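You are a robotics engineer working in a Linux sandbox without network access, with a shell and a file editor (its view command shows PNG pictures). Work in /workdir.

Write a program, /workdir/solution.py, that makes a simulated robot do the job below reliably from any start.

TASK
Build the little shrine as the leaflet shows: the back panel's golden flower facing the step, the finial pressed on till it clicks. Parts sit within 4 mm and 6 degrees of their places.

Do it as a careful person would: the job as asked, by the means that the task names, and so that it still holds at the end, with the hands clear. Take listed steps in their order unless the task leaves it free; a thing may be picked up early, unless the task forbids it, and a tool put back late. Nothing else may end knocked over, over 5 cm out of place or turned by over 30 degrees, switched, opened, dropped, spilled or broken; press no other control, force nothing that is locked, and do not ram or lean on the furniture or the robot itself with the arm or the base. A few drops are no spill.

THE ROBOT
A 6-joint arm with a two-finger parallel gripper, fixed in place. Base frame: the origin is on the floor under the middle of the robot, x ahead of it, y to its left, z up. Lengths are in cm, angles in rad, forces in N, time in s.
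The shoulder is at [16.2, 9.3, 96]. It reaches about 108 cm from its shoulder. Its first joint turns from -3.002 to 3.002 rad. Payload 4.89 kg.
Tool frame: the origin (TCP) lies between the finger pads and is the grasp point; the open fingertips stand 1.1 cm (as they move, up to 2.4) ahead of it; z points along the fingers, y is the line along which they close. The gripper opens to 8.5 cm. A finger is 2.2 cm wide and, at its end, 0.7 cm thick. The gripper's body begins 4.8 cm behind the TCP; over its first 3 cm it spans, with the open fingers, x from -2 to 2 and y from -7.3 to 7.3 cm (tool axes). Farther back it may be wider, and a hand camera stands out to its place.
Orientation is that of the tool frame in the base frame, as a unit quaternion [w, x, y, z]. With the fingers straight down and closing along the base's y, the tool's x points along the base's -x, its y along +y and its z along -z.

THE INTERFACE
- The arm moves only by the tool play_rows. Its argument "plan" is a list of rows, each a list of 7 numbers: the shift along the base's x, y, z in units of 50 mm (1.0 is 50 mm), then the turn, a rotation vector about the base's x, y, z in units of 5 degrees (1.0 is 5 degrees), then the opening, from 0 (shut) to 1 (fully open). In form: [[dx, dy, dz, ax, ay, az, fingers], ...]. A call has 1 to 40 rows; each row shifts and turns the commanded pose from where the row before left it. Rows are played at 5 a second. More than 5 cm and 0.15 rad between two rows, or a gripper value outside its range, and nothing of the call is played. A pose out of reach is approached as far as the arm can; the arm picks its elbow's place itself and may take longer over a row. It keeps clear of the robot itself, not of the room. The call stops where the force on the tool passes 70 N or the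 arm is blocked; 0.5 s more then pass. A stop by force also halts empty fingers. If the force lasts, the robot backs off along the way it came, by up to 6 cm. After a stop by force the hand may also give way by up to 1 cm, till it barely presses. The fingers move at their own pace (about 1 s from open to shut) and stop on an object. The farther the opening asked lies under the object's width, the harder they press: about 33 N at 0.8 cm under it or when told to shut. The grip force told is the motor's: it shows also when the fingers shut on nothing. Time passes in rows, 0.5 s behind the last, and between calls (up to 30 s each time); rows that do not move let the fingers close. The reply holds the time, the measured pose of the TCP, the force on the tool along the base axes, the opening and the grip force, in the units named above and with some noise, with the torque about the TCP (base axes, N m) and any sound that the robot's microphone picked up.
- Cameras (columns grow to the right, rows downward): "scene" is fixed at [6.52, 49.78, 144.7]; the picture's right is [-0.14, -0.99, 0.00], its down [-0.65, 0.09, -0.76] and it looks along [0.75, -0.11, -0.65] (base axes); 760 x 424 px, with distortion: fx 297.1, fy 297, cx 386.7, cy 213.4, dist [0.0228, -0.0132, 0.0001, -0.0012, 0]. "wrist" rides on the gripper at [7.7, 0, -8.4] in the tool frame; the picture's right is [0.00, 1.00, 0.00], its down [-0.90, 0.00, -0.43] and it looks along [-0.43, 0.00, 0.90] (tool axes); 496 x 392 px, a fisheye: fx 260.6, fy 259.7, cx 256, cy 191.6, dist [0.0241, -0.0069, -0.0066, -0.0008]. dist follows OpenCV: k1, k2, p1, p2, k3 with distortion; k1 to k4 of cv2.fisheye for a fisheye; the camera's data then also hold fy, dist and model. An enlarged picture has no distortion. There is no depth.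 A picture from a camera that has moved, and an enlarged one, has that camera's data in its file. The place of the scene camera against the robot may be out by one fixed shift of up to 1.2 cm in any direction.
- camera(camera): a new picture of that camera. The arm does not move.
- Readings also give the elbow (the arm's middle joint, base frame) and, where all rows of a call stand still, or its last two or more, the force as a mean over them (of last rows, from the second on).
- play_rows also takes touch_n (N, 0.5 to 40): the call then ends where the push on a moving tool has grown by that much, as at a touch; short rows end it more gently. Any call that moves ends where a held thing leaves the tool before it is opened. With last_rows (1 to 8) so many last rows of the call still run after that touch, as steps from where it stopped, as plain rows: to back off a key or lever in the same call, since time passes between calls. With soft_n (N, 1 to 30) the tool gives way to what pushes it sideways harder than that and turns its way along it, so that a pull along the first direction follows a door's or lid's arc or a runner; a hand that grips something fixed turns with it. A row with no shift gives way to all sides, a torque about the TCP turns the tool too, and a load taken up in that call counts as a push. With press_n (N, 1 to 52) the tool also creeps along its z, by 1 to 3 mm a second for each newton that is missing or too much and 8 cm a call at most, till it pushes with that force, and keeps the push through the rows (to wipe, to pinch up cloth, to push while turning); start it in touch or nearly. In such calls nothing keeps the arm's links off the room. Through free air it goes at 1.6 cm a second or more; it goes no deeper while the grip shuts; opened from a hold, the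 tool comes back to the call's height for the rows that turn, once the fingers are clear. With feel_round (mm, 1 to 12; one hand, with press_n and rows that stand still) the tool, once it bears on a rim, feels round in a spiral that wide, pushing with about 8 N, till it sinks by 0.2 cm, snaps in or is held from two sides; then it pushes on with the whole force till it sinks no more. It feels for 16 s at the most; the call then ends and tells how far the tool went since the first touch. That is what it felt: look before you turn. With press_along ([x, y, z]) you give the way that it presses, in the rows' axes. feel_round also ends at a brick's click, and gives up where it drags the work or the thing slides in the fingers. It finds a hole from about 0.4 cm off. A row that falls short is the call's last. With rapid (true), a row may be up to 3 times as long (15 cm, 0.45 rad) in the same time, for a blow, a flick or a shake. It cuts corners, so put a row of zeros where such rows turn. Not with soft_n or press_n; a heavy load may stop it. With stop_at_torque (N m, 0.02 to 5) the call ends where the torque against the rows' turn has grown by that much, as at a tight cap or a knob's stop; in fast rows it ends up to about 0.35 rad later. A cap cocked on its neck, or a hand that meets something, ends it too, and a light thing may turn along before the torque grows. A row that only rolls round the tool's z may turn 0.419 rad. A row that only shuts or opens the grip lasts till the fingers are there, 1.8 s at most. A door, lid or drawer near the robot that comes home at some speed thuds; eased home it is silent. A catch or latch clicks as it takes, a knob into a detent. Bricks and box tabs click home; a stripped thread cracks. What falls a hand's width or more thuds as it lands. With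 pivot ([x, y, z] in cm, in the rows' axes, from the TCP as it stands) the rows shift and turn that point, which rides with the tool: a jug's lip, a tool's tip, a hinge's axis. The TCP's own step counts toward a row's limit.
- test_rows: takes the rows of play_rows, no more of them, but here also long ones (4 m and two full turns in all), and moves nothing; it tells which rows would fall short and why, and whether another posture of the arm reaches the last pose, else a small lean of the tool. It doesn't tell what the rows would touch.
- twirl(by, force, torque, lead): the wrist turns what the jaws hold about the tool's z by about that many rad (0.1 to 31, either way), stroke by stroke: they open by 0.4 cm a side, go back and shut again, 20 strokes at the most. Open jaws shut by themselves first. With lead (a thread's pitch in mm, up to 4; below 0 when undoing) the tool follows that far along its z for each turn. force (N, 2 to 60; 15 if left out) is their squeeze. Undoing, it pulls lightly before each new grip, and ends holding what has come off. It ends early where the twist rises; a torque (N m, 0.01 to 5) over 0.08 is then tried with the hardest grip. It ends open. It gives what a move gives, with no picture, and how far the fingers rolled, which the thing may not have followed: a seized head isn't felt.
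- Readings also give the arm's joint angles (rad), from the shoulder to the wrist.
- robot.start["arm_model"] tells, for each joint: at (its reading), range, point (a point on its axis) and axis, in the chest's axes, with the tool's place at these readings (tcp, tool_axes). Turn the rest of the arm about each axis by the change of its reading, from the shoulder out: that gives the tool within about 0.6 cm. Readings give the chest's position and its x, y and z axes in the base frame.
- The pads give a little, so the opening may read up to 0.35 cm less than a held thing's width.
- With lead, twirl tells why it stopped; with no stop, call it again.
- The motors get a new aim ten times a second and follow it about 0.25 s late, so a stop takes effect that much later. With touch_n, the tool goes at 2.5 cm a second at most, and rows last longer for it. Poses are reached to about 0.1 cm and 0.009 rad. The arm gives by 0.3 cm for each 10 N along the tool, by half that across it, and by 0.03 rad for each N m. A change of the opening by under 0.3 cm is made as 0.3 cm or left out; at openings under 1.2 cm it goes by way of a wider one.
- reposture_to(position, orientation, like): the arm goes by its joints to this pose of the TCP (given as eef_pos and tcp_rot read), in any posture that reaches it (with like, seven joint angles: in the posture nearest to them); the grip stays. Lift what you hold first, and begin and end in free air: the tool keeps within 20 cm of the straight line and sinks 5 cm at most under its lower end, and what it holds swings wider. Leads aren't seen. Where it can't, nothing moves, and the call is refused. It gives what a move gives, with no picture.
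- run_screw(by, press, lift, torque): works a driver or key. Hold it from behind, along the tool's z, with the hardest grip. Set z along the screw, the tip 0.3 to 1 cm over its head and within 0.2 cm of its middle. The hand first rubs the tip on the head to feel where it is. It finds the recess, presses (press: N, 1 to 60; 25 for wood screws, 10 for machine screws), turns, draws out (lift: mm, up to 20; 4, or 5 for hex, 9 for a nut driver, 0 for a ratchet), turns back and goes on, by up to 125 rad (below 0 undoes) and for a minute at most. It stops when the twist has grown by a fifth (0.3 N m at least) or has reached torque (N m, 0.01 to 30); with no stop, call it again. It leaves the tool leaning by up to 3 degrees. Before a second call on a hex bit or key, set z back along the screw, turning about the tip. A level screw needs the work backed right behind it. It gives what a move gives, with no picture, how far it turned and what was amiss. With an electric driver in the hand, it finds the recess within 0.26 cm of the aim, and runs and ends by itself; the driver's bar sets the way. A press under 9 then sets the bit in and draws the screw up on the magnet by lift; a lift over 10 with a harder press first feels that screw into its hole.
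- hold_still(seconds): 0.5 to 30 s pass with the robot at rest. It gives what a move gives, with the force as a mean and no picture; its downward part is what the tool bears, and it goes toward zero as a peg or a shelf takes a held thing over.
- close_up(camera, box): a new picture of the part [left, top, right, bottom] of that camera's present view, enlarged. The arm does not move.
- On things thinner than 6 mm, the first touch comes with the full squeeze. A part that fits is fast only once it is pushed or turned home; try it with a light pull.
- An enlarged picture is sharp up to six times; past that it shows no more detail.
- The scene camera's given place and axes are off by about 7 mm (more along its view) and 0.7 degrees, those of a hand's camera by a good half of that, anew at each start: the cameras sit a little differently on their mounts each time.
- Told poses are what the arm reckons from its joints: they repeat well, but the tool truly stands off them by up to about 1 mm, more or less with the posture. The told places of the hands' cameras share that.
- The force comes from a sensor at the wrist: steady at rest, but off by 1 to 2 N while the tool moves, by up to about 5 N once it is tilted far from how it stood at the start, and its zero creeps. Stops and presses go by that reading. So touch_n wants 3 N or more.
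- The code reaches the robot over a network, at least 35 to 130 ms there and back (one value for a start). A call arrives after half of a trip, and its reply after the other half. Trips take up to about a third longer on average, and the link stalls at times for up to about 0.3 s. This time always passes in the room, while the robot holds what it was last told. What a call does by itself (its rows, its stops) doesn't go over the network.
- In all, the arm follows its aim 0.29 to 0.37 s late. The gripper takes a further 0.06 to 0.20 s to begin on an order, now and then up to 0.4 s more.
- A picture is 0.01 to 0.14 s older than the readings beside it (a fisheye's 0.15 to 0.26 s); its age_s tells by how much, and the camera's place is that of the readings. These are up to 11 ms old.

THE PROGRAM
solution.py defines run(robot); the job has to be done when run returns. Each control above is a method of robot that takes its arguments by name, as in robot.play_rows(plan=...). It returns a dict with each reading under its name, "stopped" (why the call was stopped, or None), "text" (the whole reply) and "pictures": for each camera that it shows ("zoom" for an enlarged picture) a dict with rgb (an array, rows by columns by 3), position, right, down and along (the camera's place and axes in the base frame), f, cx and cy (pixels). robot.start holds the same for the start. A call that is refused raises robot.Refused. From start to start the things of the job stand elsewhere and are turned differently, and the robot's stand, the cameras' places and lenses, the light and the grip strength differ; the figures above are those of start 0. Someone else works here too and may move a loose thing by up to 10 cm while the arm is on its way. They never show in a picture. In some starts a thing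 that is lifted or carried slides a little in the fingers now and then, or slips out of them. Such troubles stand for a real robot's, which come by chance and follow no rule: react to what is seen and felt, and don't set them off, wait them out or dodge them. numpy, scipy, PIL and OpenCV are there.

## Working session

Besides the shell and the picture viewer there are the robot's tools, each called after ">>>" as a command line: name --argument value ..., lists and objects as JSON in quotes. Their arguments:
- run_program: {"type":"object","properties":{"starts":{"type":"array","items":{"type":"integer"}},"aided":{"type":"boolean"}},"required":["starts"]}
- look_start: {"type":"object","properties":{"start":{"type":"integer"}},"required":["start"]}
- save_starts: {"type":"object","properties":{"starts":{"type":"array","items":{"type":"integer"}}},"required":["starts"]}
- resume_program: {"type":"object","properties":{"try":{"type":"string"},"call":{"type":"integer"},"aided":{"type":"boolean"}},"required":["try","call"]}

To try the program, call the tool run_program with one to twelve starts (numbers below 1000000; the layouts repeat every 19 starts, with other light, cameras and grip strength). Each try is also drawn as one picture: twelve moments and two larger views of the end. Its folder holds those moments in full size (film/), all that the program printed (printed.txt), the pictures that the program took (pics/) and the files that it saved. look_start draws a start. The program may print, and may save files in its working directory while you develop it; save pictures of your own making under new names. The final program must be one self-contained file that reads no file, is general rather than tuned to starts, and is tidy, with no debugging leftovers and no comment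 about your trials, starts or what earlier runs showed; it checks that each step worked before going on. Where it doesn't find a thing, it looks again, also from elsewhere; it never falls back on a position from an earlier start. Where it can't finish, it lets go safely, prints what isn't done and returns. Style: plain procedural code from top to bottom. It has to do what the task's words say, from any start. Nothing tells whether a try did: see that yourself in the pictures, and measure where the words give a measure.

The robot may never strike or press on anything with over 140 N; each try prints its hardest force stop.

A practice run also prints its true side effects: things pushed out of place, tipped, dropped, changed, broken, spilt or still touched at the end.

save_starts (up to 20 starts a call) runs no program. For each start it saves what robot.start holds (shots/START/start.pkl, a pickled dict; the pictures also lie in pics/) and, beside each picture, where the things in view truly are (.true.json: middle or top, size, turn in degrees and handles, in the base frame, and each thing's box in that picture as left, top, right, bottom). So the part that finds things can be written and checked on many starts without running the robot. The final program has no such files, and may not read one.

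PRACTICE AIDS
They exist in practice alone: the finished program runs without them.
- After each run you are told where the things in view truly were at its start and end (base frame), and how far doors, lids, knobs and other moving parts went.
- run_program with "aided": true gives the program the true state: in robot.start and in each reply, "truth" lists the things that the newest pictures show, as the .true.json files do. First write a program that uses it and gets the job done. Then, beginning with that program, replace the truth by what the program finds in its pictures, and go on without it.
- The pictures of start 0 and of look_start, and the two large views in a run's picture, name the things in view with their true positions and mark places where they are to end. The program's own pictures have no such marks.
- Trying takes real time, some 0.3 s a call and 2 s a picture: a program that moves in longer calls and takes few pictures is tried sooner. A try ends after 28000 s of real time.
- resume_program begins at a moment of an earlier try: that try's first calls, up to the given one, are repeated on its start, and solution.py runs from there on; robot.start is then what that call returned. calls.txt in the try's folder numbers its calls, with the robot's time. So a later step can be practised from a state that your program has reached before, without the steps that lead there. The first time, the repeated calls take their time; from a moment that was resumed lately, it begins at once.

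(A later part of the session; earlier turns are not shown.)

```bash
cd /workdir && cat dev/p1_shapes.py dev/p2_arm.py
```

```text
"""Build the little shrine: back panel, rails, pillars, roof, tier, dome, finial.

Every part is found by fitting its edges to enlarged pictures of the hand camera, whose
mount is first calibrated on the plinth. Lengths are in cm; poses are 4x4 matrices.
"""
from contextlib import suppress
from functools import lru_cache
from itertools import product
from types import SimpleNamespace

import cv2
import numpy as np
from numpy.linalg import inv, norm
from scipy.spatial.transform import Rotation

DEG = np.pi / 180
TABLE_Z = 74.0
TRAY_Z = TABLE_Z + 0.5
PLINTH_Z = TABLE_Z + 3.0


class Unfinished(Exception):
    """The job cannot be carried on."""


class Slipped(Exception):
    """The held part has left the fingers."""


# ---------------------------------------------------------------- poses

def shift(x=0.0, y=0.0, z=0.0):
    T = np.eye(4)
    T[:3, 3] = x, y, z
    return T


def turn(x=0.0, y=0.0, z=0.0):
    T = np.eye(4)
    T[:3, :3] = Rotation.from_rotvec([x, y, z]).as_matrix()
    return T


def from_six(d):
    return shift(*d[:3]) @ turn(*d[3:])


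def to_six(T):
    return np.r_[T[:3, 3], Rotation.from_matrix(T[:3, :3]).as_rotvec()]


def carry(T, points):
    return points @ T[:3, :3].T + T[:3, 3]


def yaw_of(T):
    return np.arctan2(-T[0, 1], T[1, 1])


def lean_of(T):
    return np.arccos(np.clip(T[2, 2], -1, 1))


def wrap(angle, period=2 * np.pi):
    return (angle + period / 2) % period - period / 2


def hand_turn(heading, tilt):
    """Fingers down, leaning by tilt towards the heading; the camera trails the heading."""
    return turn(z=heading) @ turn(y=np.pi - tilt)


# ---------------------------------------------------------------- the parts
# boxes: (x, y, half x, half y, z from, z to); lathe: (z, radius), with the indices of the
# profile's soft bends in "smooth"; rings: (x, y, z, radius); loops: painted or cut outlines.
# A part's origin is the middle of its foot, the plinth's the middle of its top.

def oblong(x, y, hx, hy, z=0.0):
    return [(x - hx, y - hy, z), (x + hx, y - hy, z), (x + hx, y + hy, z), (x - hx, y + hy, z)]


def border(y, hx, middle, hz, width):
    return [[(-a, y, middle - b), (a, y, middle - b), (a, y, middle + b), (-a, y, middle + b)]
            for a, b in ((hx, hz), (hx - width, hz - width))]


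def petal(angle):
    c, s = np.cos(angle), np.sin(angle)
    return [(r * c - w * s, -0.3, 5.53 + r * s + w * c)
            for r, w in ((1.03, 0), (2.1, 0.465), (3.35, 0), (2.1, -0.465))]


def diamond(x, y):
    return [(x - 0.505, y, 3.1), (x, y, 4.24), (x + 0.505, y, 3.1), (x, y, 1.96)]


CORNERS = [(7.2, 5.2), (-7.2, 5.2), (7.2, -5.2), (-7.2, -5.2)]
SHAPES = {
    "plinth": dict(
        boxes=[(0, 0, 9.5, 7.49, -1.5, 0), (0, 0, 10.05, 8.05, -2.85, -1.5), (0, -8.96, 3.5, 0.91, -2.9, -2.2)],
        rings=[(x, y, 0, 0.61) for x, y in CORNERS],
        loops=[oblong(0, 5.2, 5.55, 0.32), oblong(7.2, 0, 0.32, 3.54), oblong(-7.2, 0, 0.32, 3.54)]),
    "panel": dict(
        boxes=[(0, 0, 5.49, 0.295, 0.12, 9.78)], loops=[oblong(0, 0, 5.49, 0.295, 0.38)],
        paint=dict(loops=border(-0.3, 5.115, 5.5, 3.965, 0.185) + [petal(k * 30 * DEG) for k in range(12)])),
    "rail": dict(
        boxes=[(0, 0, 3.49, 0.295, 0.12, 4.78)], loops=[oblong(0, 0, 3.49, 0.295, 0.38)],
        paint=dict(loops=[k for y in (-0.3, 0.3) for k in border(y, 3.38, 3.1, 1.6, 0.18)]
                   + [diamond(k * 1.155, y) for y in (-0.3, 0.3) for k in range(-2, 3)])),
    "pillar": dict(
        lathe=[(0, 0.45), (0.3, 0.6), (1.199, 0.6), (1.2, 1.105), (2.0, 1.105), (2.4, 0.76), (2.88, 0.96),
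               (3.4, 0.81), (8.5, 0.81), (9.0, 0.96), (9.5, 0.76), (10.1, 1.105), (10.7, 1.105),
               (10.701, 0.49), (11.66, 0.49), (12.5, 0.08)],
        smooth=(1, 6, 7, 8, 9, 11, 14),
        rings=[(0, 0, z + dz, 0.84) for z in (3.7, 6.0, 8.21) for dz in (-0.08, 0.08)]),
    "roof": dict(
        boxes=[(0, 0, 9.2, 7.19, 0, 0.8), (0, 0, 5.18, 3.96, 0.8, 1.4), (0, 0, 2.8, 2.8, 1.4, 3.3),
               (0, 0, 0.6, 0.6, 3.3, 4.15)],
        rings=[(x, y, 0.8, 0.56) for x, y in CORNERS]),
    "tier": dict(
        boxes=[(0, 0, 2.3, 2.3, 0, 1.3), (0, 0, 2.1, 2.1, 1.3, 1.9)], loops=[oblong(0, 0, 0.65, 0.65)],
        lathe=[(1.9, 0.5), (2.7, 0.5), (2.9, 0.36)], smooth=(1,)),
    "dome": dict(
        lathe=[(0, 1.94), (0.45, 2.07), (1.15, 2.06), (1.95, 1.72), (2.52, 0.7), (2.6, 0.3),
               (3.25, 0.3), (3.4, 0.2)],
        smooth=(1, 2, 3, 4, 6), rings=[(0, 0, 0, 0.55)]),
    "finial": dict(
        lathe=[(0, 0.89), (0.98, 0.79), (1.1, 0.92), (2.05, 0.955), (2.56, 0.4), (2.86, 0.555), (3.6, 0.11)]),
}


def is_inside(shape, P, margin=-0.01):
    """Which of the points (in the shape's frame) lie in the shape grown by the margin."""
    x, y, z = P[..., 0], P[..., 1], P[..., 2]
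    hit = np.zeros(x.shape, bool)
    for bx, by, hx, hy, z0, z1 in shape.get("boxes", ()):
        hit |= ((abs(x - bx) < hx + margin) & (abs(y - by) < hy + margin)
                & (z > z0 - margin) & (z < z1 + margin))
    if "lathe" in shape:
        zs, radii = np.array(shape["lathe"]).T
        hit |= (np.hypot(x, y) < np.interp(z, zs, radii) + margin) & (z > zs[0] - margin) & (z < zs[-1] + margin)
    return hit


def is_hidden(shape, P, eye, margin):
    """From which of the points the shape blocks the way to the eye (all in the shape's frame)."""
    way = eye - P + 1e-9

    def crossing(x, y, hx, hy, z0, z1):
        a = (np.array([x - hx, y - hy, z0]) - margin - P) / way
        b = (np.array([x + hx, y + hy, z1]) + margin - P) / way
        return np.minimum(a, b).max(1).clip(min=0), np.maximum(a, b).min(1).clip(max=1)

    hidden = np.zeros(len(P), bool)
    for box in shape.get("boxes", ()):
        hidden |= np.less(*crossing(*box))
    if "lathe" in shape:
        zs, radii = np.array(shape["lathe"]).T
        enter, leave = crossing(0, 0, radii.max(), radii.max(), zs[0], zs[-1])
        near = enter < leave
        steps = enter[near, None] + np.outer((leave - enter)[near], np.linspace(0.1, 1, 20) ** 2)
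        hidden[near] |= is_inside(shape, P[near, None] + steps[..., None] * way[near, None], margin).any(1)
    return hidden


def line_marks(a, b, gap):
    a, b = np.array(a, float), np.array(b, float)
    length = norm(b - a)
    n = max(1, round(length / gap))
    return np.c_[a + np.outer((np.arange(n) + 0.5) / n, b - a), np.tile((b - a) / length, (n, 1))]


def ring_marks(x, y, z, radius, gap):
    a = np.linspace(0, 2 * np.pi, max(8, int(2 * np.pi * radius / gap)), endpoint=False)
    return np.c_[x + radius * np.cos(a), y + radius * np.sin(a), z + 0 * a, -np.sin(a), np.cos(a), 0 * a]


def fixed_marks(shape, gap):
    """Points, each with its direction, on the edges that do not depend on the viewpoint."""
    known = shape.setdefault("marks", {})
    if gap not in known:
        loops, marks = list(shape.get("loops", ())), []
        for x, y, hx, hy, z0, z1 in shape.get("boxes", ()):
            loops += [oblong(x, y, hx, hy, z0), oblong(x, y, hx, hy, z1)]
            marks += [line_marks(a, b, gap) for a, b in zip(*loops[-2:])]
        marks += [line_marks(a, b, gap) for k in loops for a, b in zip(k, k[1:] + k[:1])]
        marks += [ring_marks(*k, gap) for k in shape.get("rings", ())]
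        marks += [ring_marks(0, 0, z, r, gap) for i, (z, r) in enumerate(shape.get("lathe", ()))
                  if i not in shape.get("smooth", ())]
        known[gap] = np.vstack(marks)
    return known[gap]


def skin(shape):
    """Points on all of the shape's edges and bulges."""
    if "skin" not in shape:
        rings = [ring_marks(0, 0, z, r, 0.5) for z, r in shape.get("lathe", ())]
        shape["skin"] = np.vstack([fixed_marks(shape, 0.5), *rings, np.zeros(6)])[:, :3]
    return shape["skin"]


def middle_of(shape, T):
    return carry(T, (skin(shape).min(0) + skin(shape).max(0)) / 2)


def size_of(shape):
    return norm(np.ptp(skin(shape), axis=0)) / 2


def bottom_of(shape, T):
    return carry(T, skin(shape))[:, 2].min()


def resting(shape, R, point):
    """The pose of the shape, turned so, with its middle over the point and its bottom at that height."""
    return shift(*point - np.r_[middle_of(shape, R)[:2], bottom_of(shape, R)]) @ R


def level_frame(shape, T):
    """The frame with level axes at the shape's middle, as the shape sees it."""
    return inv(T) @ shift(*middle_of(shape, T))


def overlap(a, A, b, B, margin):
    """Whether two shapes come closer to each other than the margin."""
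    return norm((A - B)[:3, 3]) < 34 and (is_inside(a, carry(inv(A) @ B, skin(b)), margin).any()
                                          or is_inside(b, carry(inv(B) @ A, skin(a)), margin).any())


def outline_marks(shape, eye, gap):
    """The same for the outline of a turned shape, as it shows from the eye."""
    profile, marks, limits = shape.get("lathe", ()), [], []
    away, bearing = max(np.hypot(*eye[:2]), 1e-6), np.arctan2(eye[1], eye[0])
    for (z0, r0), (z1, r1) in zip(profile, profile[1:]):
        limits.append((r0 + (r1 - r0) / (z1 - z0) * (eye[2] - z0)) / away)
        if abs(limits[-1]) < 1 and z1 - z0 > 0.05:
            for a in bearing + np.arccos(limits[-1]) * np.array([-1, 1]):
                c, s = np.cos(a), np.sin(a)
                marks.append(line_marks((r0 * c, r0 * s, z0), (r1 * c, r1 * s, z1), gap))
    for i in shape.get("smooth", ()):
        ring = ring_marks(0, 0, *profile[i], gap)
        facing = np.cos(np.arctan2(ring[:, 1], ring[:, 0]) - bearing)
        marks.append(ring[(facing > limits[i - 1]) != (facing > limits[i])])
    return marks


# ---------------------------------------------------------------- the arm

BASE_AXIS = np.array([6.0, 0.0, 96.0])
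UPPER_ARM, FOREARM, SIDE_OFFSET, WRIST_LINK, HAND_LENGTH = 42.5, 39.2, 13.4, 10.0, 24.2
FULL_OPENING = 8.5

arm = SimpleNamespace(robot=None, pose=None, aim=None, width=None, opening=1.0, held_width=0.0, heard="", reply=None)


def reachable(T, spare=0.15):
    """Whether the arm gets the tool to this pose with some cm of its stretch to spare."""
    x, z = T[:3, 0], T[:3, 2]
    wrist = T[:3, 3] - HAND_LENGTH * z - BASE_AXIS
    away = np.hypot(*wrist[:2])
    if away < 25:
        return False
    swing = np.arctan2(wrist[1], wrist[0]) - np.arcsin(SIDE_OFFSET / away)
    side = np.array([-np.sin(swing), np.cos(swing), 0])
    link = np.cross(z, side)
    if norm(link) < 0.35:
        return False
    link /= norm(link)
    stretch = norm(wrist - WRIST_LINK * link - SIDE_OFFSET * side)
    roll = np.arctan2(np.cross(-link, x) @ z, -link @ x)
    return 19 < stretch < UPPER_ARM + FOREARM - spare and abs(roll) < 2.95 and abs(yaw_of(T) - swing) < np.pi


def within_reach(T):
    """The pose, drawn towards the middle of the arm's range as far as that is needed."""
    way = T[:2, 3] - BASE_AXIS[:2]
    way *= 60 / norm(way) - 1
    for share in np.linspace(0, 1, 60):
        if reachable(shift(*share * way) @ T, 0.5):
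            return shift(*share * way) @ T
    return T


def read(reply):
    w, x, y, z = reply["tcp_rot"]
    arm.pose = shift(*reply["eef_pos"]) @ turn(*Rotation.from_quat([x, y, z, w]).as_rotvec())
    arm.width, arm.reply = reply["gripper_width"], reply
    arm.heard += str(reply.get("heard", ""))
    return reply


def between(A, B, stride):
    """Poses along the straight way from A to B; the heading never passes the wrist's stop."""
    a, b = yaw_of(A), yaw_of(B)
    start = turn(z=-a) @ shift(*-A[:3, 3]) @ A
    lean = to_six(turn(z=-b) @ shift(*-B[:3, 3]) @ B @ inv(start))[3:]
    way = B[:3, 3] - A[:3, 3]
    n = int(np.ceil(max(1, norm(way) / stride - 1e-6, (abs(b - a) + norm(lean)) / 0.14)))
    return [shift(*A[:3, 3] + way * s) @ turn(z=a + (b - a) * s) @ turn(*lean * s) @ start
            for s in np.arange(1, n + 1) / n]


def play(poses, **options):
    """Lead the tool through the poses; says whether it got to the last one."""
    for first in range(0, len(poses), 40):
        rows = []
        for T in poses[first:first + 40]:
            change = np.r_[(T - arm.aim)[:3, 3] / 5, to_six(T @ inv(arm.aim))[3:] / (5 * DEG), arm.opening]
            rows.append(change.tolist())
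            arm.aim = T
        reply = read(arm.robot.play_rows(plan=rows, **options))
        miss = to_six(inv(arm.aim) @ arm.pose)
        short = reply["stopped"] or norm(miss[:3]) > 0.4 or norm(miss[3:]) > 2 * DEG
        if short:
            arm.aim = arm.pose
        if arm.held_width and (arm.width < arm.held_width - 0.4 or "left the tool" in str(reply["stopped"])):
            raise Slipped
        if short:
            return False
    return True


def path(*stops, stride=4.0):
    """Poses from stop to stop in straight lines, with a pause at each."""
    poses, last = [], arm.aim
    for T in stops:
        if not np.allclose(last, T):
            poses += between(last, T, stride) + [T, T]
        last = T
    return poses


def go(*stops, stride=4.0, **options):
    return play(path(*stops, stride=stride), **options)


def settle(T, point=np.zeros(3)):
    """Nudge the tool till it stands at the pose, and above all this point of it where the pose puts it."""
    for _ in range(4):
        twist = to_six(T @ inv(arm.pose))[3:]
        twist *= norm(twist) > 0.45 * DEG
        miss = carry(T, point) - carry(arm.pose, point) - np.cross(twist, arm.pose[:3, :3] @ point)
        if not twist.any() and abs(miss @ T[:3, :3]).max() < 0.06:
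            break
        go(shift(*arm.aim[:3, 3] + miss) @ turn(*twist) @ shift(*-arm.aim[:3, 3]) @ arm.aim)


def grip(width):
    arm.opening = float(np.clip(width / FULL_OPENING, 0, 1))
    play([arm.aim] * 3)


def tip_length(width):
    """How far the fingertips stand ahead of the TCP at this opening."""
    return 1.1 + 5.36 * (np.sqrt(1 - ((width / 2 - 0.5) / 5.715) ** 2) - 0.754)


@lru_cache
def hand_shape(width, with_camera=False):
    """The hand as boxes in the tool frame: body, the block on its back, camera, pads and finger links."""
    tip, half = tip_length(width), width / 2
    boxes = [(0, 0, 2.0, 4.2, -10, -4.8), (0, 0, 3.8, 3.8, -16, -9.5), (-4.3, 0, 1.2, 1.7, -12.5, -8.4)]
    if with_camera:
        boxes.append((7.0, 0, 3.4, 1.8, -12, -7.5))
    for s in (-1, 1):
        boxes += [(0, s * (half + 0.35), 1.1, 0.35, tip - 3.8, tip),
                  (0, s * (half + 1.0), 0.8, 0.4, tip - 3.8, tip - 0.5),
                  (0, s * (half + 1.5), 1.5, 1.5, tip - 6.0, tip - 3.3),
                  (0, s * (4.0 + half * 0.1), 1.9, 2.6 + half * 0.1, -8.5, -4.0)]
    return dict(boxes=boxes)
```

```bash
cd /workdir && cat dev/p3_vision.py
```

```text
# ---------------------------------------------------------------- seeing

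DIRECTIONS = 12

camera = SimpleNamespace(lens=None, place=None, error=np.eye(4))


def told_pose(picture):
    axes = np.c_[picture["right"], picture["down"], picture["along"]]
    return shift(*picture["position"]) @ turn(*Rotation.from_matrix(axes).as_rotvec())


def make_view(picture, width):
    told = told_pose(picture)
    tool = told @ inv(camera.place)
    tone = cv2.GaussianBlur(np.log(picture["rgb"].astype(np.float32) + 25), (0, 0), 0.7)
    return SimpleNamespace(rgb=picture["rgb"], tone=tone, f=picture["f"], middle=(picture["cx"], picture["cy"]),
                           told=told, tool=tool, hand=(hand_shape(round(width, 1)), tool),
                           unexplained=np.ones(tone.shape[:2], np.float32))


def take_view(point, radius):
    """An enlarged picture of the hand camera that takes in this much round the point."""
    lens = camera.lens
    P = carry(inv(arm.pose @ camera.place @ camera.error), np.array(point))
    angle = np.arctan2(np.hypot(*P[:2]), P[2])
    bent = angle * np.polyval([*lens["dist"][::-1], 1], angle ** 2)
    height, width = lens["rgb"].shape[:2]
    half = np.clip(lens["f"] * np.arctan(radius / norm(P)), 41, height / 2)
    middle = np.array([lens["cx"], lens["cy"]]) + lens["f"] * bent * P[:2] / (np.hypot(*P[:2]) + 1e-9)
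    middle = np.clip(middle, half, np.array([width, height]) - half)
    box = [int(k) for k in (*(middle - half), *(middle + half))]
    return make_view(arm.robot.close_up(camera="wrist", box=box)["pictures"]["zoom"], arm.width)


def only_near(view, colour, reach):
    """The view with its edges wiped out wherever the colour is not within reach (pixels)."""
    r, g, b = cv2.GaussianBlur(view.rgb.astype(np.float32), (0, 0), 0.7).transpose(2, 0, 1)
    mask = (g > 1.08 * r + 2) & (g > b) if colour == "green" else (r > 2.1 * g + 8) & (r > 2 * b)
    far = cv2.distanceTransform((~mask).astype(np.uint8), cv2.DIST_L2, 3)
    keep = np.clip(2 - far / float(reach), 0, 1)[..., None]
    return SimpleNamespace(**{**vars(view), "tone": keep * view.tone + (1 - keep) * cv2.GaussianBlur(view.tone, (0, 0), 8)})


def project(view, P, error=None):
    Q = carry(inv(view.told @ (camera.error if error is None else error)), P)
    return Q[..., :2] / np.maximum(Q[..., 2:], 0.1) * view.f + view.middle


def pixels_per_cm(view, T):
    return view.f / norm(T[:3, 3] - view.told[:3, 3])


def seen_marks(view, shape, T, gap, others=(), lowest=-np.inf):
    """The shape's edge points that the view should show, with their pixels and their normals there."""
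    eye = (view.told @ camera.error)[:3, 3]
    own_eye = carry(inv(T), eye)
    marks = np.vstack([fixed_marks(shape, gap), *outline_marks(shape, own_eye, gap)])
    if "paint" in shape and abs(own_eye[1]) > 0.2 * norm(own_eye):
        marks = np.vstack([marks, fixed_marks(shape["paint"], gap)])
    marks = marks[(marks[:, 2] > lowest) & (marks[:, 2] < shape.get("highest", np.inf))]
    marks = marks[~is_hidden(shape, marks[:, :3], own_eye, -0.012)]
    for other, place in (view.hand, *others):
        back = inv(place)
        marks = marks[~is_hidden(other, carry(back @ T, marks[:, :3]), carry(back, eye), 0.06)]
    at = project(view, carry(T, marks[:, :3]))
    along = project(view, carry(T, marks[:, :3] + 0.01 * marks[:, 3:])) - at
    length = norm(along, axis=1)
    keep = ((at > 4).all(1) & (at < np.array(view.tone.shape[1::-1]) - 5).all(1)
            & (length > 0.002 * pixels_per_cm(view, T)))
    return marks[keep, :3], at[keep], along[keep, ::-1] / length[keep, None] * [-1, 1]


def discount(view, shapes):
    """Mark the edges that these shapes account for, so that nothing else is fitted to them."""
    for shape, T in shapes:
        for u, v in seen_marks(view, shape, T, 0.125, [k for k in shapes if k[1] is not T])[1]:
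            cv2.circle(view.unexplained, (round(u), round(v)), 2, 0, -1)


def rarity(normal):
    """Weights that keep many parallel edge points from outvoting the few across them."""
    doubled = (normal @ [1, 1j]) ** 2
    alike = np.exp(4 * (np.outer(doubled, doubled.conj()).real - 1)).sum(1)
    return alike ** -0.7 / np.sum(alike ** -0.7)


def find_edges(view, at, normal, reach):
    """For each pixel the way along its normal to the likeliest edge, and how clear that edge is."""
    steps = np.arange(-reach - 1, reach + 1.1, 0.5)
    tone = 0
    for side in (-1.5, 0, 1.5):
        Q = at[:, None] + steps[:, None] * normal[:, None] + side * normal[:, None, ::-1] * [1, -1]
        tone = tone + cv2.remap(view.tone, Q.astype(np.float32), None, cv2.INTER_LINEAR,
                                borderMode=cv2.BORDER_REPLICATE) / 3
    slope, steps = norm(tone[:, 2:] - tone[:, :-2], axis=2), steps[2:-2]
    a, b, c = slope[:, :-2], slope[:, 1:-1], slope[:, 2:]
    merit = ((b >= a) & (b > c)) * np.sqrt(b) * np.exp(-0.85 * (steps / reach) ** 2)
    best = np.arange(len(at)), merit.argmax(1)
    a, b, c = a[best], b[best], c[best]
    way = steps[best[1]] + 0.5 * np.clip(0.5 * (a - c) / np.minimum(a - 2 * b + c, -1e-9), -1, 1)
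    u, v = at.round().astype(int).T
    return way, np.clip((b - 0.02) / 0.06, 0, 1) * (merit[best] > 0) * view.unexplained[v, u]


def match(view, shape, T, reach, others=(), lowest=-np.inf):
    """Pair the shape's edge points with the picture's edges within reach (cm)."""
    scale = pixels_per_cm(view, T)
    gap = float(2 ** np.round(np.log2(5 / scale)))
    P, at, normal = seen_marks(view, shape, T, gap, others, lowest)
    way, clear = find_edges(view, at, normal, max(2.5, round(reach * scale))) if len(P) else np.zeros((2, 0))
    slack, share = max(0.9, 0.035 * scale), rarity(normal) * len(P) / (len(P) + 5)
    return SimpleNamespace(view=view, P=P, at=at + way[:, None] * normal, normal=normal,
                           weight=30 * share * clear / slack ** 2, spread=np.full(len(P), slack + 0.5 * reach * scale),
                           quality=share @ (clear * np.exp(-0.5 * (way / slack) ** 2)))


def adjust(pairings, prior, d, doubt, rounds=3, about=np.eye(4)):
    """Robust least squares for d: the pose's change from the prior and, if d is longer, the camera's error."""
    def misses(d):
        T, error = prior @ about @ from_six(d[:6]) @ inv(about), from_six(d[6:]) if len(d) > 6 else None
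        return np.concatenate([((project(k.view, carry(T, k.P), error) - k.at) * k.normal).sum(1) for k in pairings])

    weight, spread = np.concatenate([(k.weight, k.spread) for k in pairings], axis=1)
    stiff = np.diag(1 / np.square(doubt))
    for left in range(rounds, 0, -1):
        now = misses(d)
        slopes = np.array([misses(d + 1e-4 * axis) - now for axis in np.eye(len(d))]) / 1e-4
        pull = slopes * weight / (1 + (now / (spread * 1.5 ** max(0, left - 3))) ** 2) ** 2
        d = d - np.linalg.solve(pull @ slopes.T + stiff, pull @ now + stiff @ d)
    return d


def fit(view, shape, T, doubt, others=(), lowest=-np.inf, reach=0.25, prior=None, about=None, also=()):
    """Refine a pose on the edges of the view (and of those also given), within the doubt of the prior.
    The doubt is given per axis of a frame that rides with the shape (about; else a level one).

    Returns the pose and the share of the shape's edges that the picture confirms."""
    prior = T if prior is None else prior
    about = level_frame(shape, prior) if about is None else about
    d = to_six(inv(prior @ about) @ T @ about)
    for share in (1, 1, 0.6, 0.3, 0.1):
        d = adjust([match(k, shape, T, reach * share, others, lowest) for k in (view, *also)], prior, d, doubt, about=about)
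        T = prior @ about @ from_six(d) @ inv(about)
    return T, np.mean([match(k, shape, T, 0, others, lowest).quality for k in (view, *also)])


def edge_maps(view, slack):
    """Per direction, how clearly an edge lies within the slack (pixels), less the clutter round it."""
    gx, gy = (cv2.Sobel(view.tone, cv2.CV_32F, *k) / 8 for k in ((1, 0), (0, 1)))
    xx, xy, yy = (gx * gx).sum(2), (gx * gy).sum(2), (gy * gy).sum(2)
    maps, size = [], 2 * int(slack) + 1
    for angle in np.arange(DIRECTIONS) * np.pi / DIRECTIONS:
        c, s = float(np.cos(angle)), float(np.sin(angle))
        across = np.sqrt(abs(c * c * xx + 2 * c * s * xy + s * s * yy))
        along = np.sqrt(abs(s * s * xx - 2 * c * s * xy + c * c * yy))
        edge = np.clip((across - 1.5 * along - 0.01) / 0.06, 0, 1) * view.unexplained
        edge = cv2.GaussianBlur(cv2.dilate(edge, np.ones((size, size))), (0, 0), 0.5 * slack)
        maps.append(np.pad((edge - 0.8 * cv2.GaussianBlur(edge, (0, 0), 4 * slack + 3))[1:-1, 1:-1], 1))
    return np.array(maps)


def scan(view, shape, poses, shifts, step, others=(), lowest=-np.inf):
    """Try each pose with each of the shifts; returns every pose at its best shift, the likeliest first."""
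    maps = edge_maps(view, max(1, 0.6 * step * pixels_per_cm(view, poses[0])))
    height, width = maps.shape[1:]
    back = inv(view.told @ camera.error)
    moves = (shifts @ back[:3, :3].T).astype(np.float32)
    found = []
    for T in poses:
        P, _, normal = seen_marks(view, shape, T, 0.25, others, lowest)
        if len(P) < 12:
            continue
        some = np.linspace(0, len(P) - 1, min(len(P), 150)).astype(int)
        Q = carry(back @ T, P[some]).astype(np.float32)
        layer = np.round(np.arctan2(normal[some, 1], normal[some, 0]) / np.pi * DIRECTIONS).astype(int) % DIRECTIONS
        zoom = np.float32(view.f) / np.maximum(Q[:, 2] + moves[:, 2:], np.float32(0.1))
        u = ((Q[:, 0] + moves[:, :1]) * zoom + np.float32(view.middle[0] + 0.5)).clip(0, width - 1).astype(int)
        v = ((Q[:, 1] + moves[:, 1:2]) * zoom + np.float32(view.middle[1] + 0.5)).clip(0, height - 1).astype(int)
        scores = maps[layer, v, u] @ rarity(normal[some]) * len(some) / (len(some) + 15)
        found.append((scores.max(), shift(*shifts[scores.argmax()]) @ T))
    return [T for _, T in sorted(found, key=lambda k: -k[0])]


def grid(half, step, axes=np.eye(3)[:2]):
    """Shifts over a square in the plane of the two axes."""
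    line = np.arange(-int(half / step + 1e-6), int(half / step + 1e-6) + 1) * step
    return np.stack(np.meshgrid(line, line), -1).reshape(-1, 2) @ axes
```

```bash
cd /workdir && sed -n 1,330p dev/p4_job.py
```

```text
# ---------------------------------------------------------------- the things on the table
# turns: how many ways round a part looks alike (0: any); grip: height and width of the place to
# hold it by; holds: (heading, tilt) of the hand on it, best first; depth: how far it goes in or on;
# sight: how much round its seat is looked at closely; aside: where it hangs meanwhile, so that the
# camera sees past it (along and across the heading); rest: the height of its foot in the tray;
# racked: how much of it the rack hides; lies: the (lean, spin) that it may have after a fall;
# pinches: (height, axis, width) of the places to take it by then; rights: the leans at which it
# may be let go and comes to stand.

def part(count, turns, grip=None, holds=(), depth=0.0, sight=0.0, aside=(0, 0), colour=None,
         rest=TRAY_Z, racked=-1.0, lies=(), pinches=(), rights=(0,)):
    return SimpleNamespace(**locals())


ALONG = [(heading, tilt) for tilt in (15, 25, 5, 35, -5) for heading in (0, 180)]
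FROM_FRONT = [(-90, -tilt) for tilt in (45, 50, 55)]
PARTS = {
    "plinth": part(1, 1, rest=PLINTH_Z, racked=-4),
    "roof": part(1, 2, (3.15, 5.6), FROM_FRONT, 1.8, 12, (18, 0),
                 lies=[(0, 0), (12, 0), (12, 90)], pinches=[(2.6, 0, 5.6), (2.6, 1, 5.6)]),
    "panel": part(1, 1, (8.3, 0.6), ALONG, 1.4, 3, (0, -1.5), "red", racked=1.25,
                  lies=[(lean, spin) for lean in (0, 90, 108) for spin in (90, -90)], pinches=[(8.3, 1, 0.6)]),
    "pillar": part(4, 0, (10.2, 2.2), [(0, tilt) for tilt in (20, 30, 40, 5)], 1.2, 4, rest=TRAY_Z + 0.2, racked=1.25,
                   lies=[(0, 0), (75, 0), (90, 0), (105, 0)], rights=(),
                   pinches=[(6, 1, 1.65), (10.2, 1, 2.2), (1.6, 1, 2.2)]),
    "rail": part(2, 2, (3.4, 0.6), ALONG, 1.4, 3, (0, -1.5), "green", racked=1.25,
                 lies=[(0, 90), (70, 90), (90, 90), (110, 90)], pinches=[(3.4, 1, 0.6), (3.4, 0, 7), (2.45, 2, 4.8)]),
    "tier": part(1, 4, (1.8, 4.6), FROM_FRONT, 0.9, 4.5, (6, 0),
                 lies=[(0, 0), (20, 0), (90, 0), (150, 0)], pinches=[(0.7, 1, 4.6)], rights=(0, 25, 40, 50)),
    "dome": part(1, 0, (1.8, 4.1), FROM_FRONT, 1.0, 3.5, (5.5, 0),
                 lies=[(0, 0), (25, 0), (100, 0), (120, 0), (135, 0)], pinches=[(0.8, 1, 4.1)],
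                 rights=(0, 25, 35, 45)),
    "finial": part(1, 0, (2.0, 1.9), FROM_FRONT, 0.8, 2.5, (3.5, 0),
                   lies=[(0, 0), (30, 0), (90, 0), (115, 0)], pinches=[(1.6, 1, 1.9)]),
}
STEPS = [("panel", "plinth", shift(0, 5.2, -1.4)),
         *[("rail", "plinth", shift(x, 0, -1.4) @ turn(z=90 * DEG)) for x in (7.2, -7.2)],
         *[("pillar", "plinth", shift(x, y, -1.2)) for x, y in CORNERS],
         ("roof", "plinth", shift(z=9.5)), ("tier", "roof", shift(z=3.3)),
         ("dome", "tier", shift(z=1.9)), ("finial", "dome", shift(z=2.6))]
AROUND = np.array([(x, y, 0) for y in (0, -16, 14) for x in (-25, 25, 0)] + [(-45, -4, 0), (45, -4, 0)])
STANDING = [1, 1, 0.02, 0.002, 0.002, 0.1]
ANY_WAY = [1, 1, 1, 0.25, 0.25, 0.25]
SEEN, LIKELY, SURE = 0.42, 0.5, 0.68
HOVER = 1.8
NUDGES = [(0, 0), (0.11, 0), (-0.11, 0), (0, 0), (0, 0.1), (0, -0.1), (0.22, 0), (-0.22, 0)]

things, failed_grasps = [], []
load = SimpleNamespace(thing=None, hold=None, first_hold=None, origin=None)


class Thing:
    def __init__(self, kind, pose, quality=1.0, fallen=False):
        self.kind, self.spec, self.shape = kind, PARTS[kind], SHAPES[kind]
        self.pose, self.quality, self.fallen, self.placed = pose, quality, fallen, False


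def placed(kind):
    return next(k for k in things if k.placed and k.kind == kind)


def is_missing(kind, quality=0.0):
    return sum(k.kind == kind and (k.placed or k.quality > quality) for k in things) < PARTS[kind].count


def others_than(thing, view):
    """The shapes that may hide this thing."""
    others = [(k.shape, k.pose) for k in things if k is not thing and norm((k.pose - thing.pose)[:2, 3]) < 20]
    return others + [(load.thing.shape, view.tool @ load.hold)] if load.thing else others


def is_clear(T, margin):
    """Whether the hand and its load keep the margin from every thing and from the trays."""
    bodies = [(hand_shape(round(arm.width, 1), True), T)]
    if load.thing:
        bodies.append((load.thing.shape, T @ load.hold))
    return all(bottom_of(a, A) > TABLE_Z + 2.3 * margin
               and not any(overlap(a, A, k.shape, k.pose, margin) for k in things) for a, A in bodies)


def travel(T):
    """Rise as far as the things between call for, cross over and come down at the pose."""
    start = arm.aim
    for height in np.arange(min(start[2, 3], T[2, 3]), 116, 2):
        stops = [within_reach(shift(z=height - A[2, 3]) @ A) if height > A[2, 3] else A for A in (start, T)]
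        margins = ((A, min(1.5, 0.4 * min(norm((A - end)[:3, 3]) for end in (start, T)) - 0.3))
                   for A in map(within_reach, between(*stops, 2.0)))
        if all(is_clear(A, margin) for A, margin in margins):
            break
    poses = [within_reach(A) for A in path(*stops, T, stride=3.0 if load.thing else 4.0)[:-3]] + [T] * 3
    return play([B for A, C in zip([start] + poses, poses) for B in between(A, C, 4.9)])


# ---------------------------------------------------------------- finding things

def look_at(point, radius, distance, swing=0, tilt=10, aside=0.0):
    """Bring the camera to this distance from the point, swung round it by some degrees, and look."""
    heading = np.arctan2(point[1], point[0] - BASE_AXIS[0]) + swing * DEG
    R = hand_turn(heading, tilt * DEG)
    sight = hand_turn(heading, (tilt + 16) * DEG)[:3, 2]
    T = shift(*point - distance * sight - carry(R, camera.place[:3, 3])) @ R @ shift(y=aside)
    poses = [within_reach(shift(z=rise) @ T) for rise in range(0, 21, 2)]
    travel(next((k for k in poses if is_clear(k, 2.0)), poses[-1]))
    return take_view(point, radius)


def detect(view, kind, middle, half):
    """New things of this kind that stand in the square round the middle; doubtful ones get a close-up."""
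    spec, shape = PARTS[kind], SHAPES[kind]
    cell, step = (12, 0.5 if kind == "plinth" else 0.4) if spec.turns else (3, 0.25)
    yaws = np.arange(0, 360 / spec.turns, 6) * DEG if spec.turns else [0]
    poses = [shift(middle[0] + x, middle[1] + y, spec.rest) @ turn(z=a) for x, y, _ in grid(half, cell) for a in yaws]
    if spec.colour:
        view = only_near(view, spec.colour, 0.45 * pixels_per_cm(view, poses[len(poses) // 2]))
    doubt = STANDING if things else [1, 1, 0.7, 0.01, 0.01, 0.1]
    guesses = scan(view, shape, poses, grid(cell / 2, step), step, lowest=spec.racked)[:6 + 3 * spec.count]
    fits = [fit(view, shape, T, doubt, lowest=spec.racked, reach=step + 0.1) for T in guesses]
    tried, found = [], []
    for T, quality in sorted(fits, key=lambda k: -k[1]):
        if quality < LIKELY - 0.05 or len(tried) > spec.count:
            break
        if any(norm((T - k.pose)[:2, 3]) < 3 or overlap(shape, T, k.shape, k.pose, 0) for k in things + tried):
            continue
        tried.append(Thing(kind, T))
        if quality < SURE:
            close = take_view(middle_of(shape, T), size_of(shape) + 1)
            T, quality = fit(close, shape, T, doubt, others_than(tried[-1], close), spec.racked)
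        if quality > LIKELY:
            found.append(Thing(kind, T, quality))
    return found


def best_fit(view, thing, span, swing, doubt, lowest=-np.inf):
    """Search the view for a thing, up to span cm and swing degrees off its last known pose."""
    step, others = 0.15 if span < 3 else 0.3, others_than(thing, view)
    yaws = np.arange(-swing, swing + 1, 3) * DEG if thing.spec.turns else [0]
    cell = np.clip(span * 2, step, 1.2 if len(yaws) == 1 else 8)
    level = level_frame(thing.shape, thing.pose)
    poses = [shift(*k) @ thing.pose @ level @ turn(z=a) @ inv(level) for k in grid(span, cell) for a in yaws]
    guesses = [thing.pose] + scan(view, thing.shape, poses, grid(cell / 2, step), step, others, lowest)[:3 * (span > 0)]
    return max((fit(view, thing.shape, T, doubt, others, lowest, 0.2) for T in guesses), key=lambda k: k[1])


def calibrate(plinth):
    """Work out the camera's error and the plinth's pose from several sides; says whether they agree."""
    pairings = []
    for swing, tilt, aside in ((-140, -36, 0), (-50, 12, -9), (-50, 12, 9), (40, 17, -9), (40, 17, 9)):
        view = look_at(plinth.pose[:3, 3], 14, 27, swing, tilt, aside)
        fits = [best_fit(view, Thing("plinth", plinth.pose @ turn(z=a)), 2.4, 3, [1, 1, 0.7, 0.01, 0.01, 0.1])
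                for a in (0, np.pi)]
        plinth.pose, quality = max(fits, key=lambda k: k[1])
        if quality < LIKELY:
            return False
        pairings.append(match(view, plinth.shape, plinth.pose, 0))
    level = shift(*plinth.pose[:2, 3], PLINTH_Z) @ turn(z=yaw_of(plinth.pose))
    d = adjust(pairings, level, np.zeros(12), [2, 2, 1e-4, 1e-5, 1e-5, 0.1, 1, 1, 1, 0.02, 0.02, 0.02], 14)
    plinth.pose, camera.error = level @ from_six(d[:6]), from_six(d[6:])
    return all(match(k.view, plinth.shape, plinth.pose, 0).quality > 0.8 * k.quality for k in pairings)


def find_plinth():
    for spot in [(75, 0), (60, 35), (60, -35), (50, 0)] * 2:
        camera.error = np.eye(4)
        for plinth in detect(look_at(np.array([*spot, PLINTH_Z]), 36, 52), "plinth", spot, 24):
            if calibrate(plinth):
                plinth.placed = True
                things.append(plinth)
                return
    raise Unfinished("the plinth is not to be found")


def survey(middle, swings=(0, -35)):
    """Take stock anew of the parts that stand round this point; while any are missing, from a second side too."""
    middle = middle[:2]
    things[:] = [k for k in things if k.placed or k.fallen or norm(k.pose[:2, 3] - middle) > 18]
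    for swing in swings:
        wanted = [kind for kind in PARTS if is_missing(kind, 1 if swing == swings[0] else 0.6)]
        if wanted:
            view = look_at(np.array([*middle, TRAY_Z + 3]), 22, 44, swing)
        for kind in wanted:
            things.extend(detect(view, kind, middle, 15))
            alike = sorted((k for k in things if k.kind == kind), key=lambda k: -k.quality - k.placed)
            things[:] = [k for k in things if k not in alike[PARTS[kind].count:]]
        near = [k.pose[:2, 3] for k in things if not k.placed and norm(k.pose[:2, 3] - middle) < 18]
        middle = np.mean([middle, *near], axis=0)


def landing_points(middle, goal, step):
    """Where a part may have come down round the middle: on the table, on what is built, or at its goal."""
    points = grid(14, step) + [*middle[:2], 0]
    heights = np.arange(TABLE_Z + 0.25, 95, 0.25)
    columns = points[:, None] + np.outer(heights, [0, 0, 1])
    solid = np.any([is_inside(k.shape, carry(inv(k.pose), columns), 0.01) for k in things if k.placed], axis=0)
    tops = points + np.outer((solid * heights).max(1), [0, 0, 1])
    return np.vstack([columns[:, 0], tops[solid.any(1)], grid(2, step) + goal[:3, 3] + [0, 0, 0.5]])


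def find_fallen(kind, middle, goal):
    """Look from two sides for a part that lies or leans somewhere round the middle."""
    spec, shape, step = PARTS[kind], SHAPES[kind], 0.3
    known = [(k.shape, k.pose) for k in things]
    views = [look_at(np.array([*middle[:2], PLINTH_Z]), 18, 38, swing, 12) for swing in (-55, 55)]
    for view in views:
        discount(view, known)
    points = landing_points(middle, goal, step)
    origin = np.array([*middle[:2], PLINTH_Z])
    stride = np.clip(35 / size_of(shape), 5, 20)
    slanted = [(lean, spin) for lean in (25, 45, 62, 125) for spin in ((0, 90, -90) if spec.turns else (0,))]
    fits = []
    for lies in (spec.lies, slanted):
        poses = [resting(shape, turn(z=a * DEG) @ turn(y=lean * DEG) @ turn(z=spin * DEG), origin) for lean, spin in lies
                 for a in (np.arange(0, 360, stride) if lean or spec.turns else [0])]
        for view, other in (views, views[::-1]):
            for T in scan(view, shape, poses, points - origin, step)[:10]:
                T = fit(view, shape, T, ANY_WAY, known, reach=0.4)[0]
                ray = middle_of(shape, T) - view.told[:3, 3]
                depths = np.outer(np.arange(-3, 3, 0.15), ray / norm(ray))
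                for T in scan(other, shape, [T], depths, step, known) or [T]:
                    fits.append(fit(view, shape, T, ANY_WAY, known, reach=0.35, also=[other]))
        fits = [(T, quality) for T, quality in fits if bottom_of(shape, T) > TABLE_Z - 0.4
                and not any(overlap(shape, T, k.shape, k.pose, -0.25) for k in things if k.kind != "plinth")]
        T, quality = max(fits, key=lambda k: k[1], default=(None, 0))
        if quality > 0.6:
            break
    if quality < SEEN:
        return
    close = take_view(middle_of(shape, T), size_of(shape) + 1)
    T = fit(close, shape, T, [0.3, 0.3, 0.3, 0.1, 0.1, 0.1], known, also=views[:1])[0]
    gap = min((z - bottom_of(shape, T) for z in (TABLE_Z, TRAY_Z, PLINTH_Z)), key=abs)
    things.append(Thing(kind, shift(z=gap * (abs(gap) < 0.3)) @ T, quality, fallen=True))


def search(kind, goal, point, dropped):
    """Look for a missing part round the point, then all round the plinth: in the trays, or fallen."""
    spots = [point, *carry(placed("plinth").pose, AROUND)]
    for spot in [] if dropped else spots[:3]:
        if is_missing(kind):
            survey(spot)
    for spot in spots:
        if is_missing(kind):
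            find_fallen(kind, spot, goal)
    for spot in spots:
        if is_missing(kind):
            survey(spot, (35, 0))


# ---------------------------------------------------------------- choosing a hold

def can_hold(thing, T, width, ways):
    """Whether the hand gets to this pose on the thing, from so many cm back, without leaning to the leaflet."""
    hand = hand_shape(round(width + 1.0, 1), True)
    heights, is_finger = carry(T, skin(hand))[:, 2], skin(hand)[:, 2] > tip_length(width + 1.0) - 3.2
    return (T[:3, 2] @ placed("plinth").pose[:3, 1] > -0.35 and abs(T[2, 1]) < 0.45
            and heights.min() > TABLE_Z - 0.1 and heights[~is_finger].min() > TABLE_Z + 1.5
            and reachable(T) and reachable(shift(z=2.5) @ T)
            and not any(norm((T - k)[:3, 3]) < 1.5 and T[:3, 2] @ k[:3, 2] > 0.98 for k in failed_grasps)
            and not any(overlap(hand, T @ shift(z=-way), k.shape, k.pose, 0.15)
                        for way in ways for k in things if k is not thing))


def faces_well(T):
    """Whether the hand comes from the robot's side or, with the camera on top, from the plinth's front."""
    heading = yaw_of(placed("plinth").pose) - 90 * DEG if T[2, 0] > 0.2 else 0
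    return abs(wrap(yaw_of(T) - heading)) < 80 * DEG and lean_of(T) > 122 * DEG


def clear_of_floor(thing, pose, grasp, width):
    """The grasp, raised as far as the fingertips need to clear what the thing lies on; None if they then miss it."""
    corners = np.array([(x, y * (width / 2 + 0.7), tip_length(width)) for x in (-1.1, 1.1) for y in (-1, 1)])
    tips, floor = carry(pose @ grasp, corners), bottom_of(thing.shape, pose)
    if (abs(carry(inv(placed("plinth").pose), tips)[:, :2]) < [9.7, 7.7]).all(1).any():
        floor = max(floor, PLINTH_Z)
    rise = max(0, floor + 0.17 - tips[:, 2].min())
    return inv(pose) @ shift(z=rise) @ pose @ grasp if rise < 1.7 else None


def alike_poses(thing):
    """The thing's pose in all the ways round that look alike."""
    count = thing.spec.turns or 12
    upright = np.arctan2(thing.pose[2, 1], thing.pose[2, 0]) if not thing.spec.turns else 0
    return [thing.pose @ turn(z=upright + k * 2 * np.pi / count) for k in range(count)]


def plan_hold(thing, goal):
    """A hold that works both where the thing is and at its goal: the thing's pose, as turned
    for that hold, the tool in the thing's frame, the width, and the goal's turn."""
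    spec = thing.spec
    height, width = spec.grip
    starts = alike_poses(thing)
    if spec.turns:
        ends = [turn(z=k * 2 * np.pi / spec.turns) for k in range(spec.turns)]
    else:
        ends = [turn(z=a * DEG) for a in (0, 15, -15, 30, -30, 45, 60, 90)]
        if lean_of(thing.pose) < 20 * DEG:
            starts = [thing.pose @ turn(z=yaw_of(goal @ k) - yaw_of(thing.pose)) for k in ends]
    offsets = (0, 0.25 * width, 0.4 * width) if spec.turns and width > 1 else (0,)
    for offset, spare, (heading, tilt), start in product(offsets, (0.6, 0.15), spec.holds, starts):
        usual = shift(0, -offset, height) @ hand_turn(heading * DEG, tilt * DEG) @ shift(z=1.1 - tip_length(width))
        grasp = clear_of_floor(thing, start, usual, width)
        if grasp is None or not reachable(start @ grasp, spare):
            continue
        is_steep = thing.fallen and lean_of(start @ grasp) > 145 * DEG
        if (is_steep or faces_well(start @ grasp)) and can_hold(thing, start @ grasp, width, (0, 3, 6)):
            for end in ends:
                if faces_well(goal @ end @ grasp) and can_hold(thing, goal @ end @ grasp, width, (0, 3)):
                    return start, grasp, width, end
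    return None


def plan_rescue(thing):
    """The same for a thing that has to be set down first, on the table in front of the plinth: upright
    if that can be done in one move, else lying with its top to the front. Gives that pose last."""
    spec, plinth = thing.spec, placed("plinth").pose
    tilts = (0, 10, -10, 20, -20, 30, -30, 36, -38, 42, -46, -52, -58, -64)
    holds = []
    for tilt, start, (height, axis, width), sign in product(tilts, alike_poses(thing), spec.pinches, (1, -1)):
        x, y, z = sign * start[:3, axis]
        if abs(z) < 0.45:
            T = (shift(*(start @ shift(z=height))[:3, 3]) @ turn(z=np.arctan2(-x, y)) @ turn(x=np.arcsin(z))
                 @ hand_turn(0, tilt * DEG) @ shift(z=1.1 - tip_length(width)))
            grasp = clear_of_floor(thing, start, inv(start) @ T, width)
            if grasp is not None and can_hold(thing, start @ grasp, width, (0, 3, 6)):
                holds.append((start, grasp, width))
    spot = carry(plinth, np.array([0, -17.0, TABLE_Z - PLINTH_Z]))
    lying = 90 if spec.racked > 0 else lean_of(thing.pose) / DEG
    ends = [*product(spec.rights, (0, 180, 90, -90, 45, -45, 135, -135)), *product([lying], (-90, -120, -60, 0, 180))]
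    for (lean, yaw), (start, grasp, width) in product(ends, holds):
        spin = np.round(np.arctan2(start[2, 1], -start[2, 0]) / (90 * DEG)) * 90 * DEG * bool(lean)
        target = resting(thing.shape, turn(z=yaw_of(plinth) + yaw * DEG) @ turn(y=lean * DEG) @ turn(z=spin), spot)
        T = shift(z=0.8 * (0 < lean < 60)) @ target @ grasp
```

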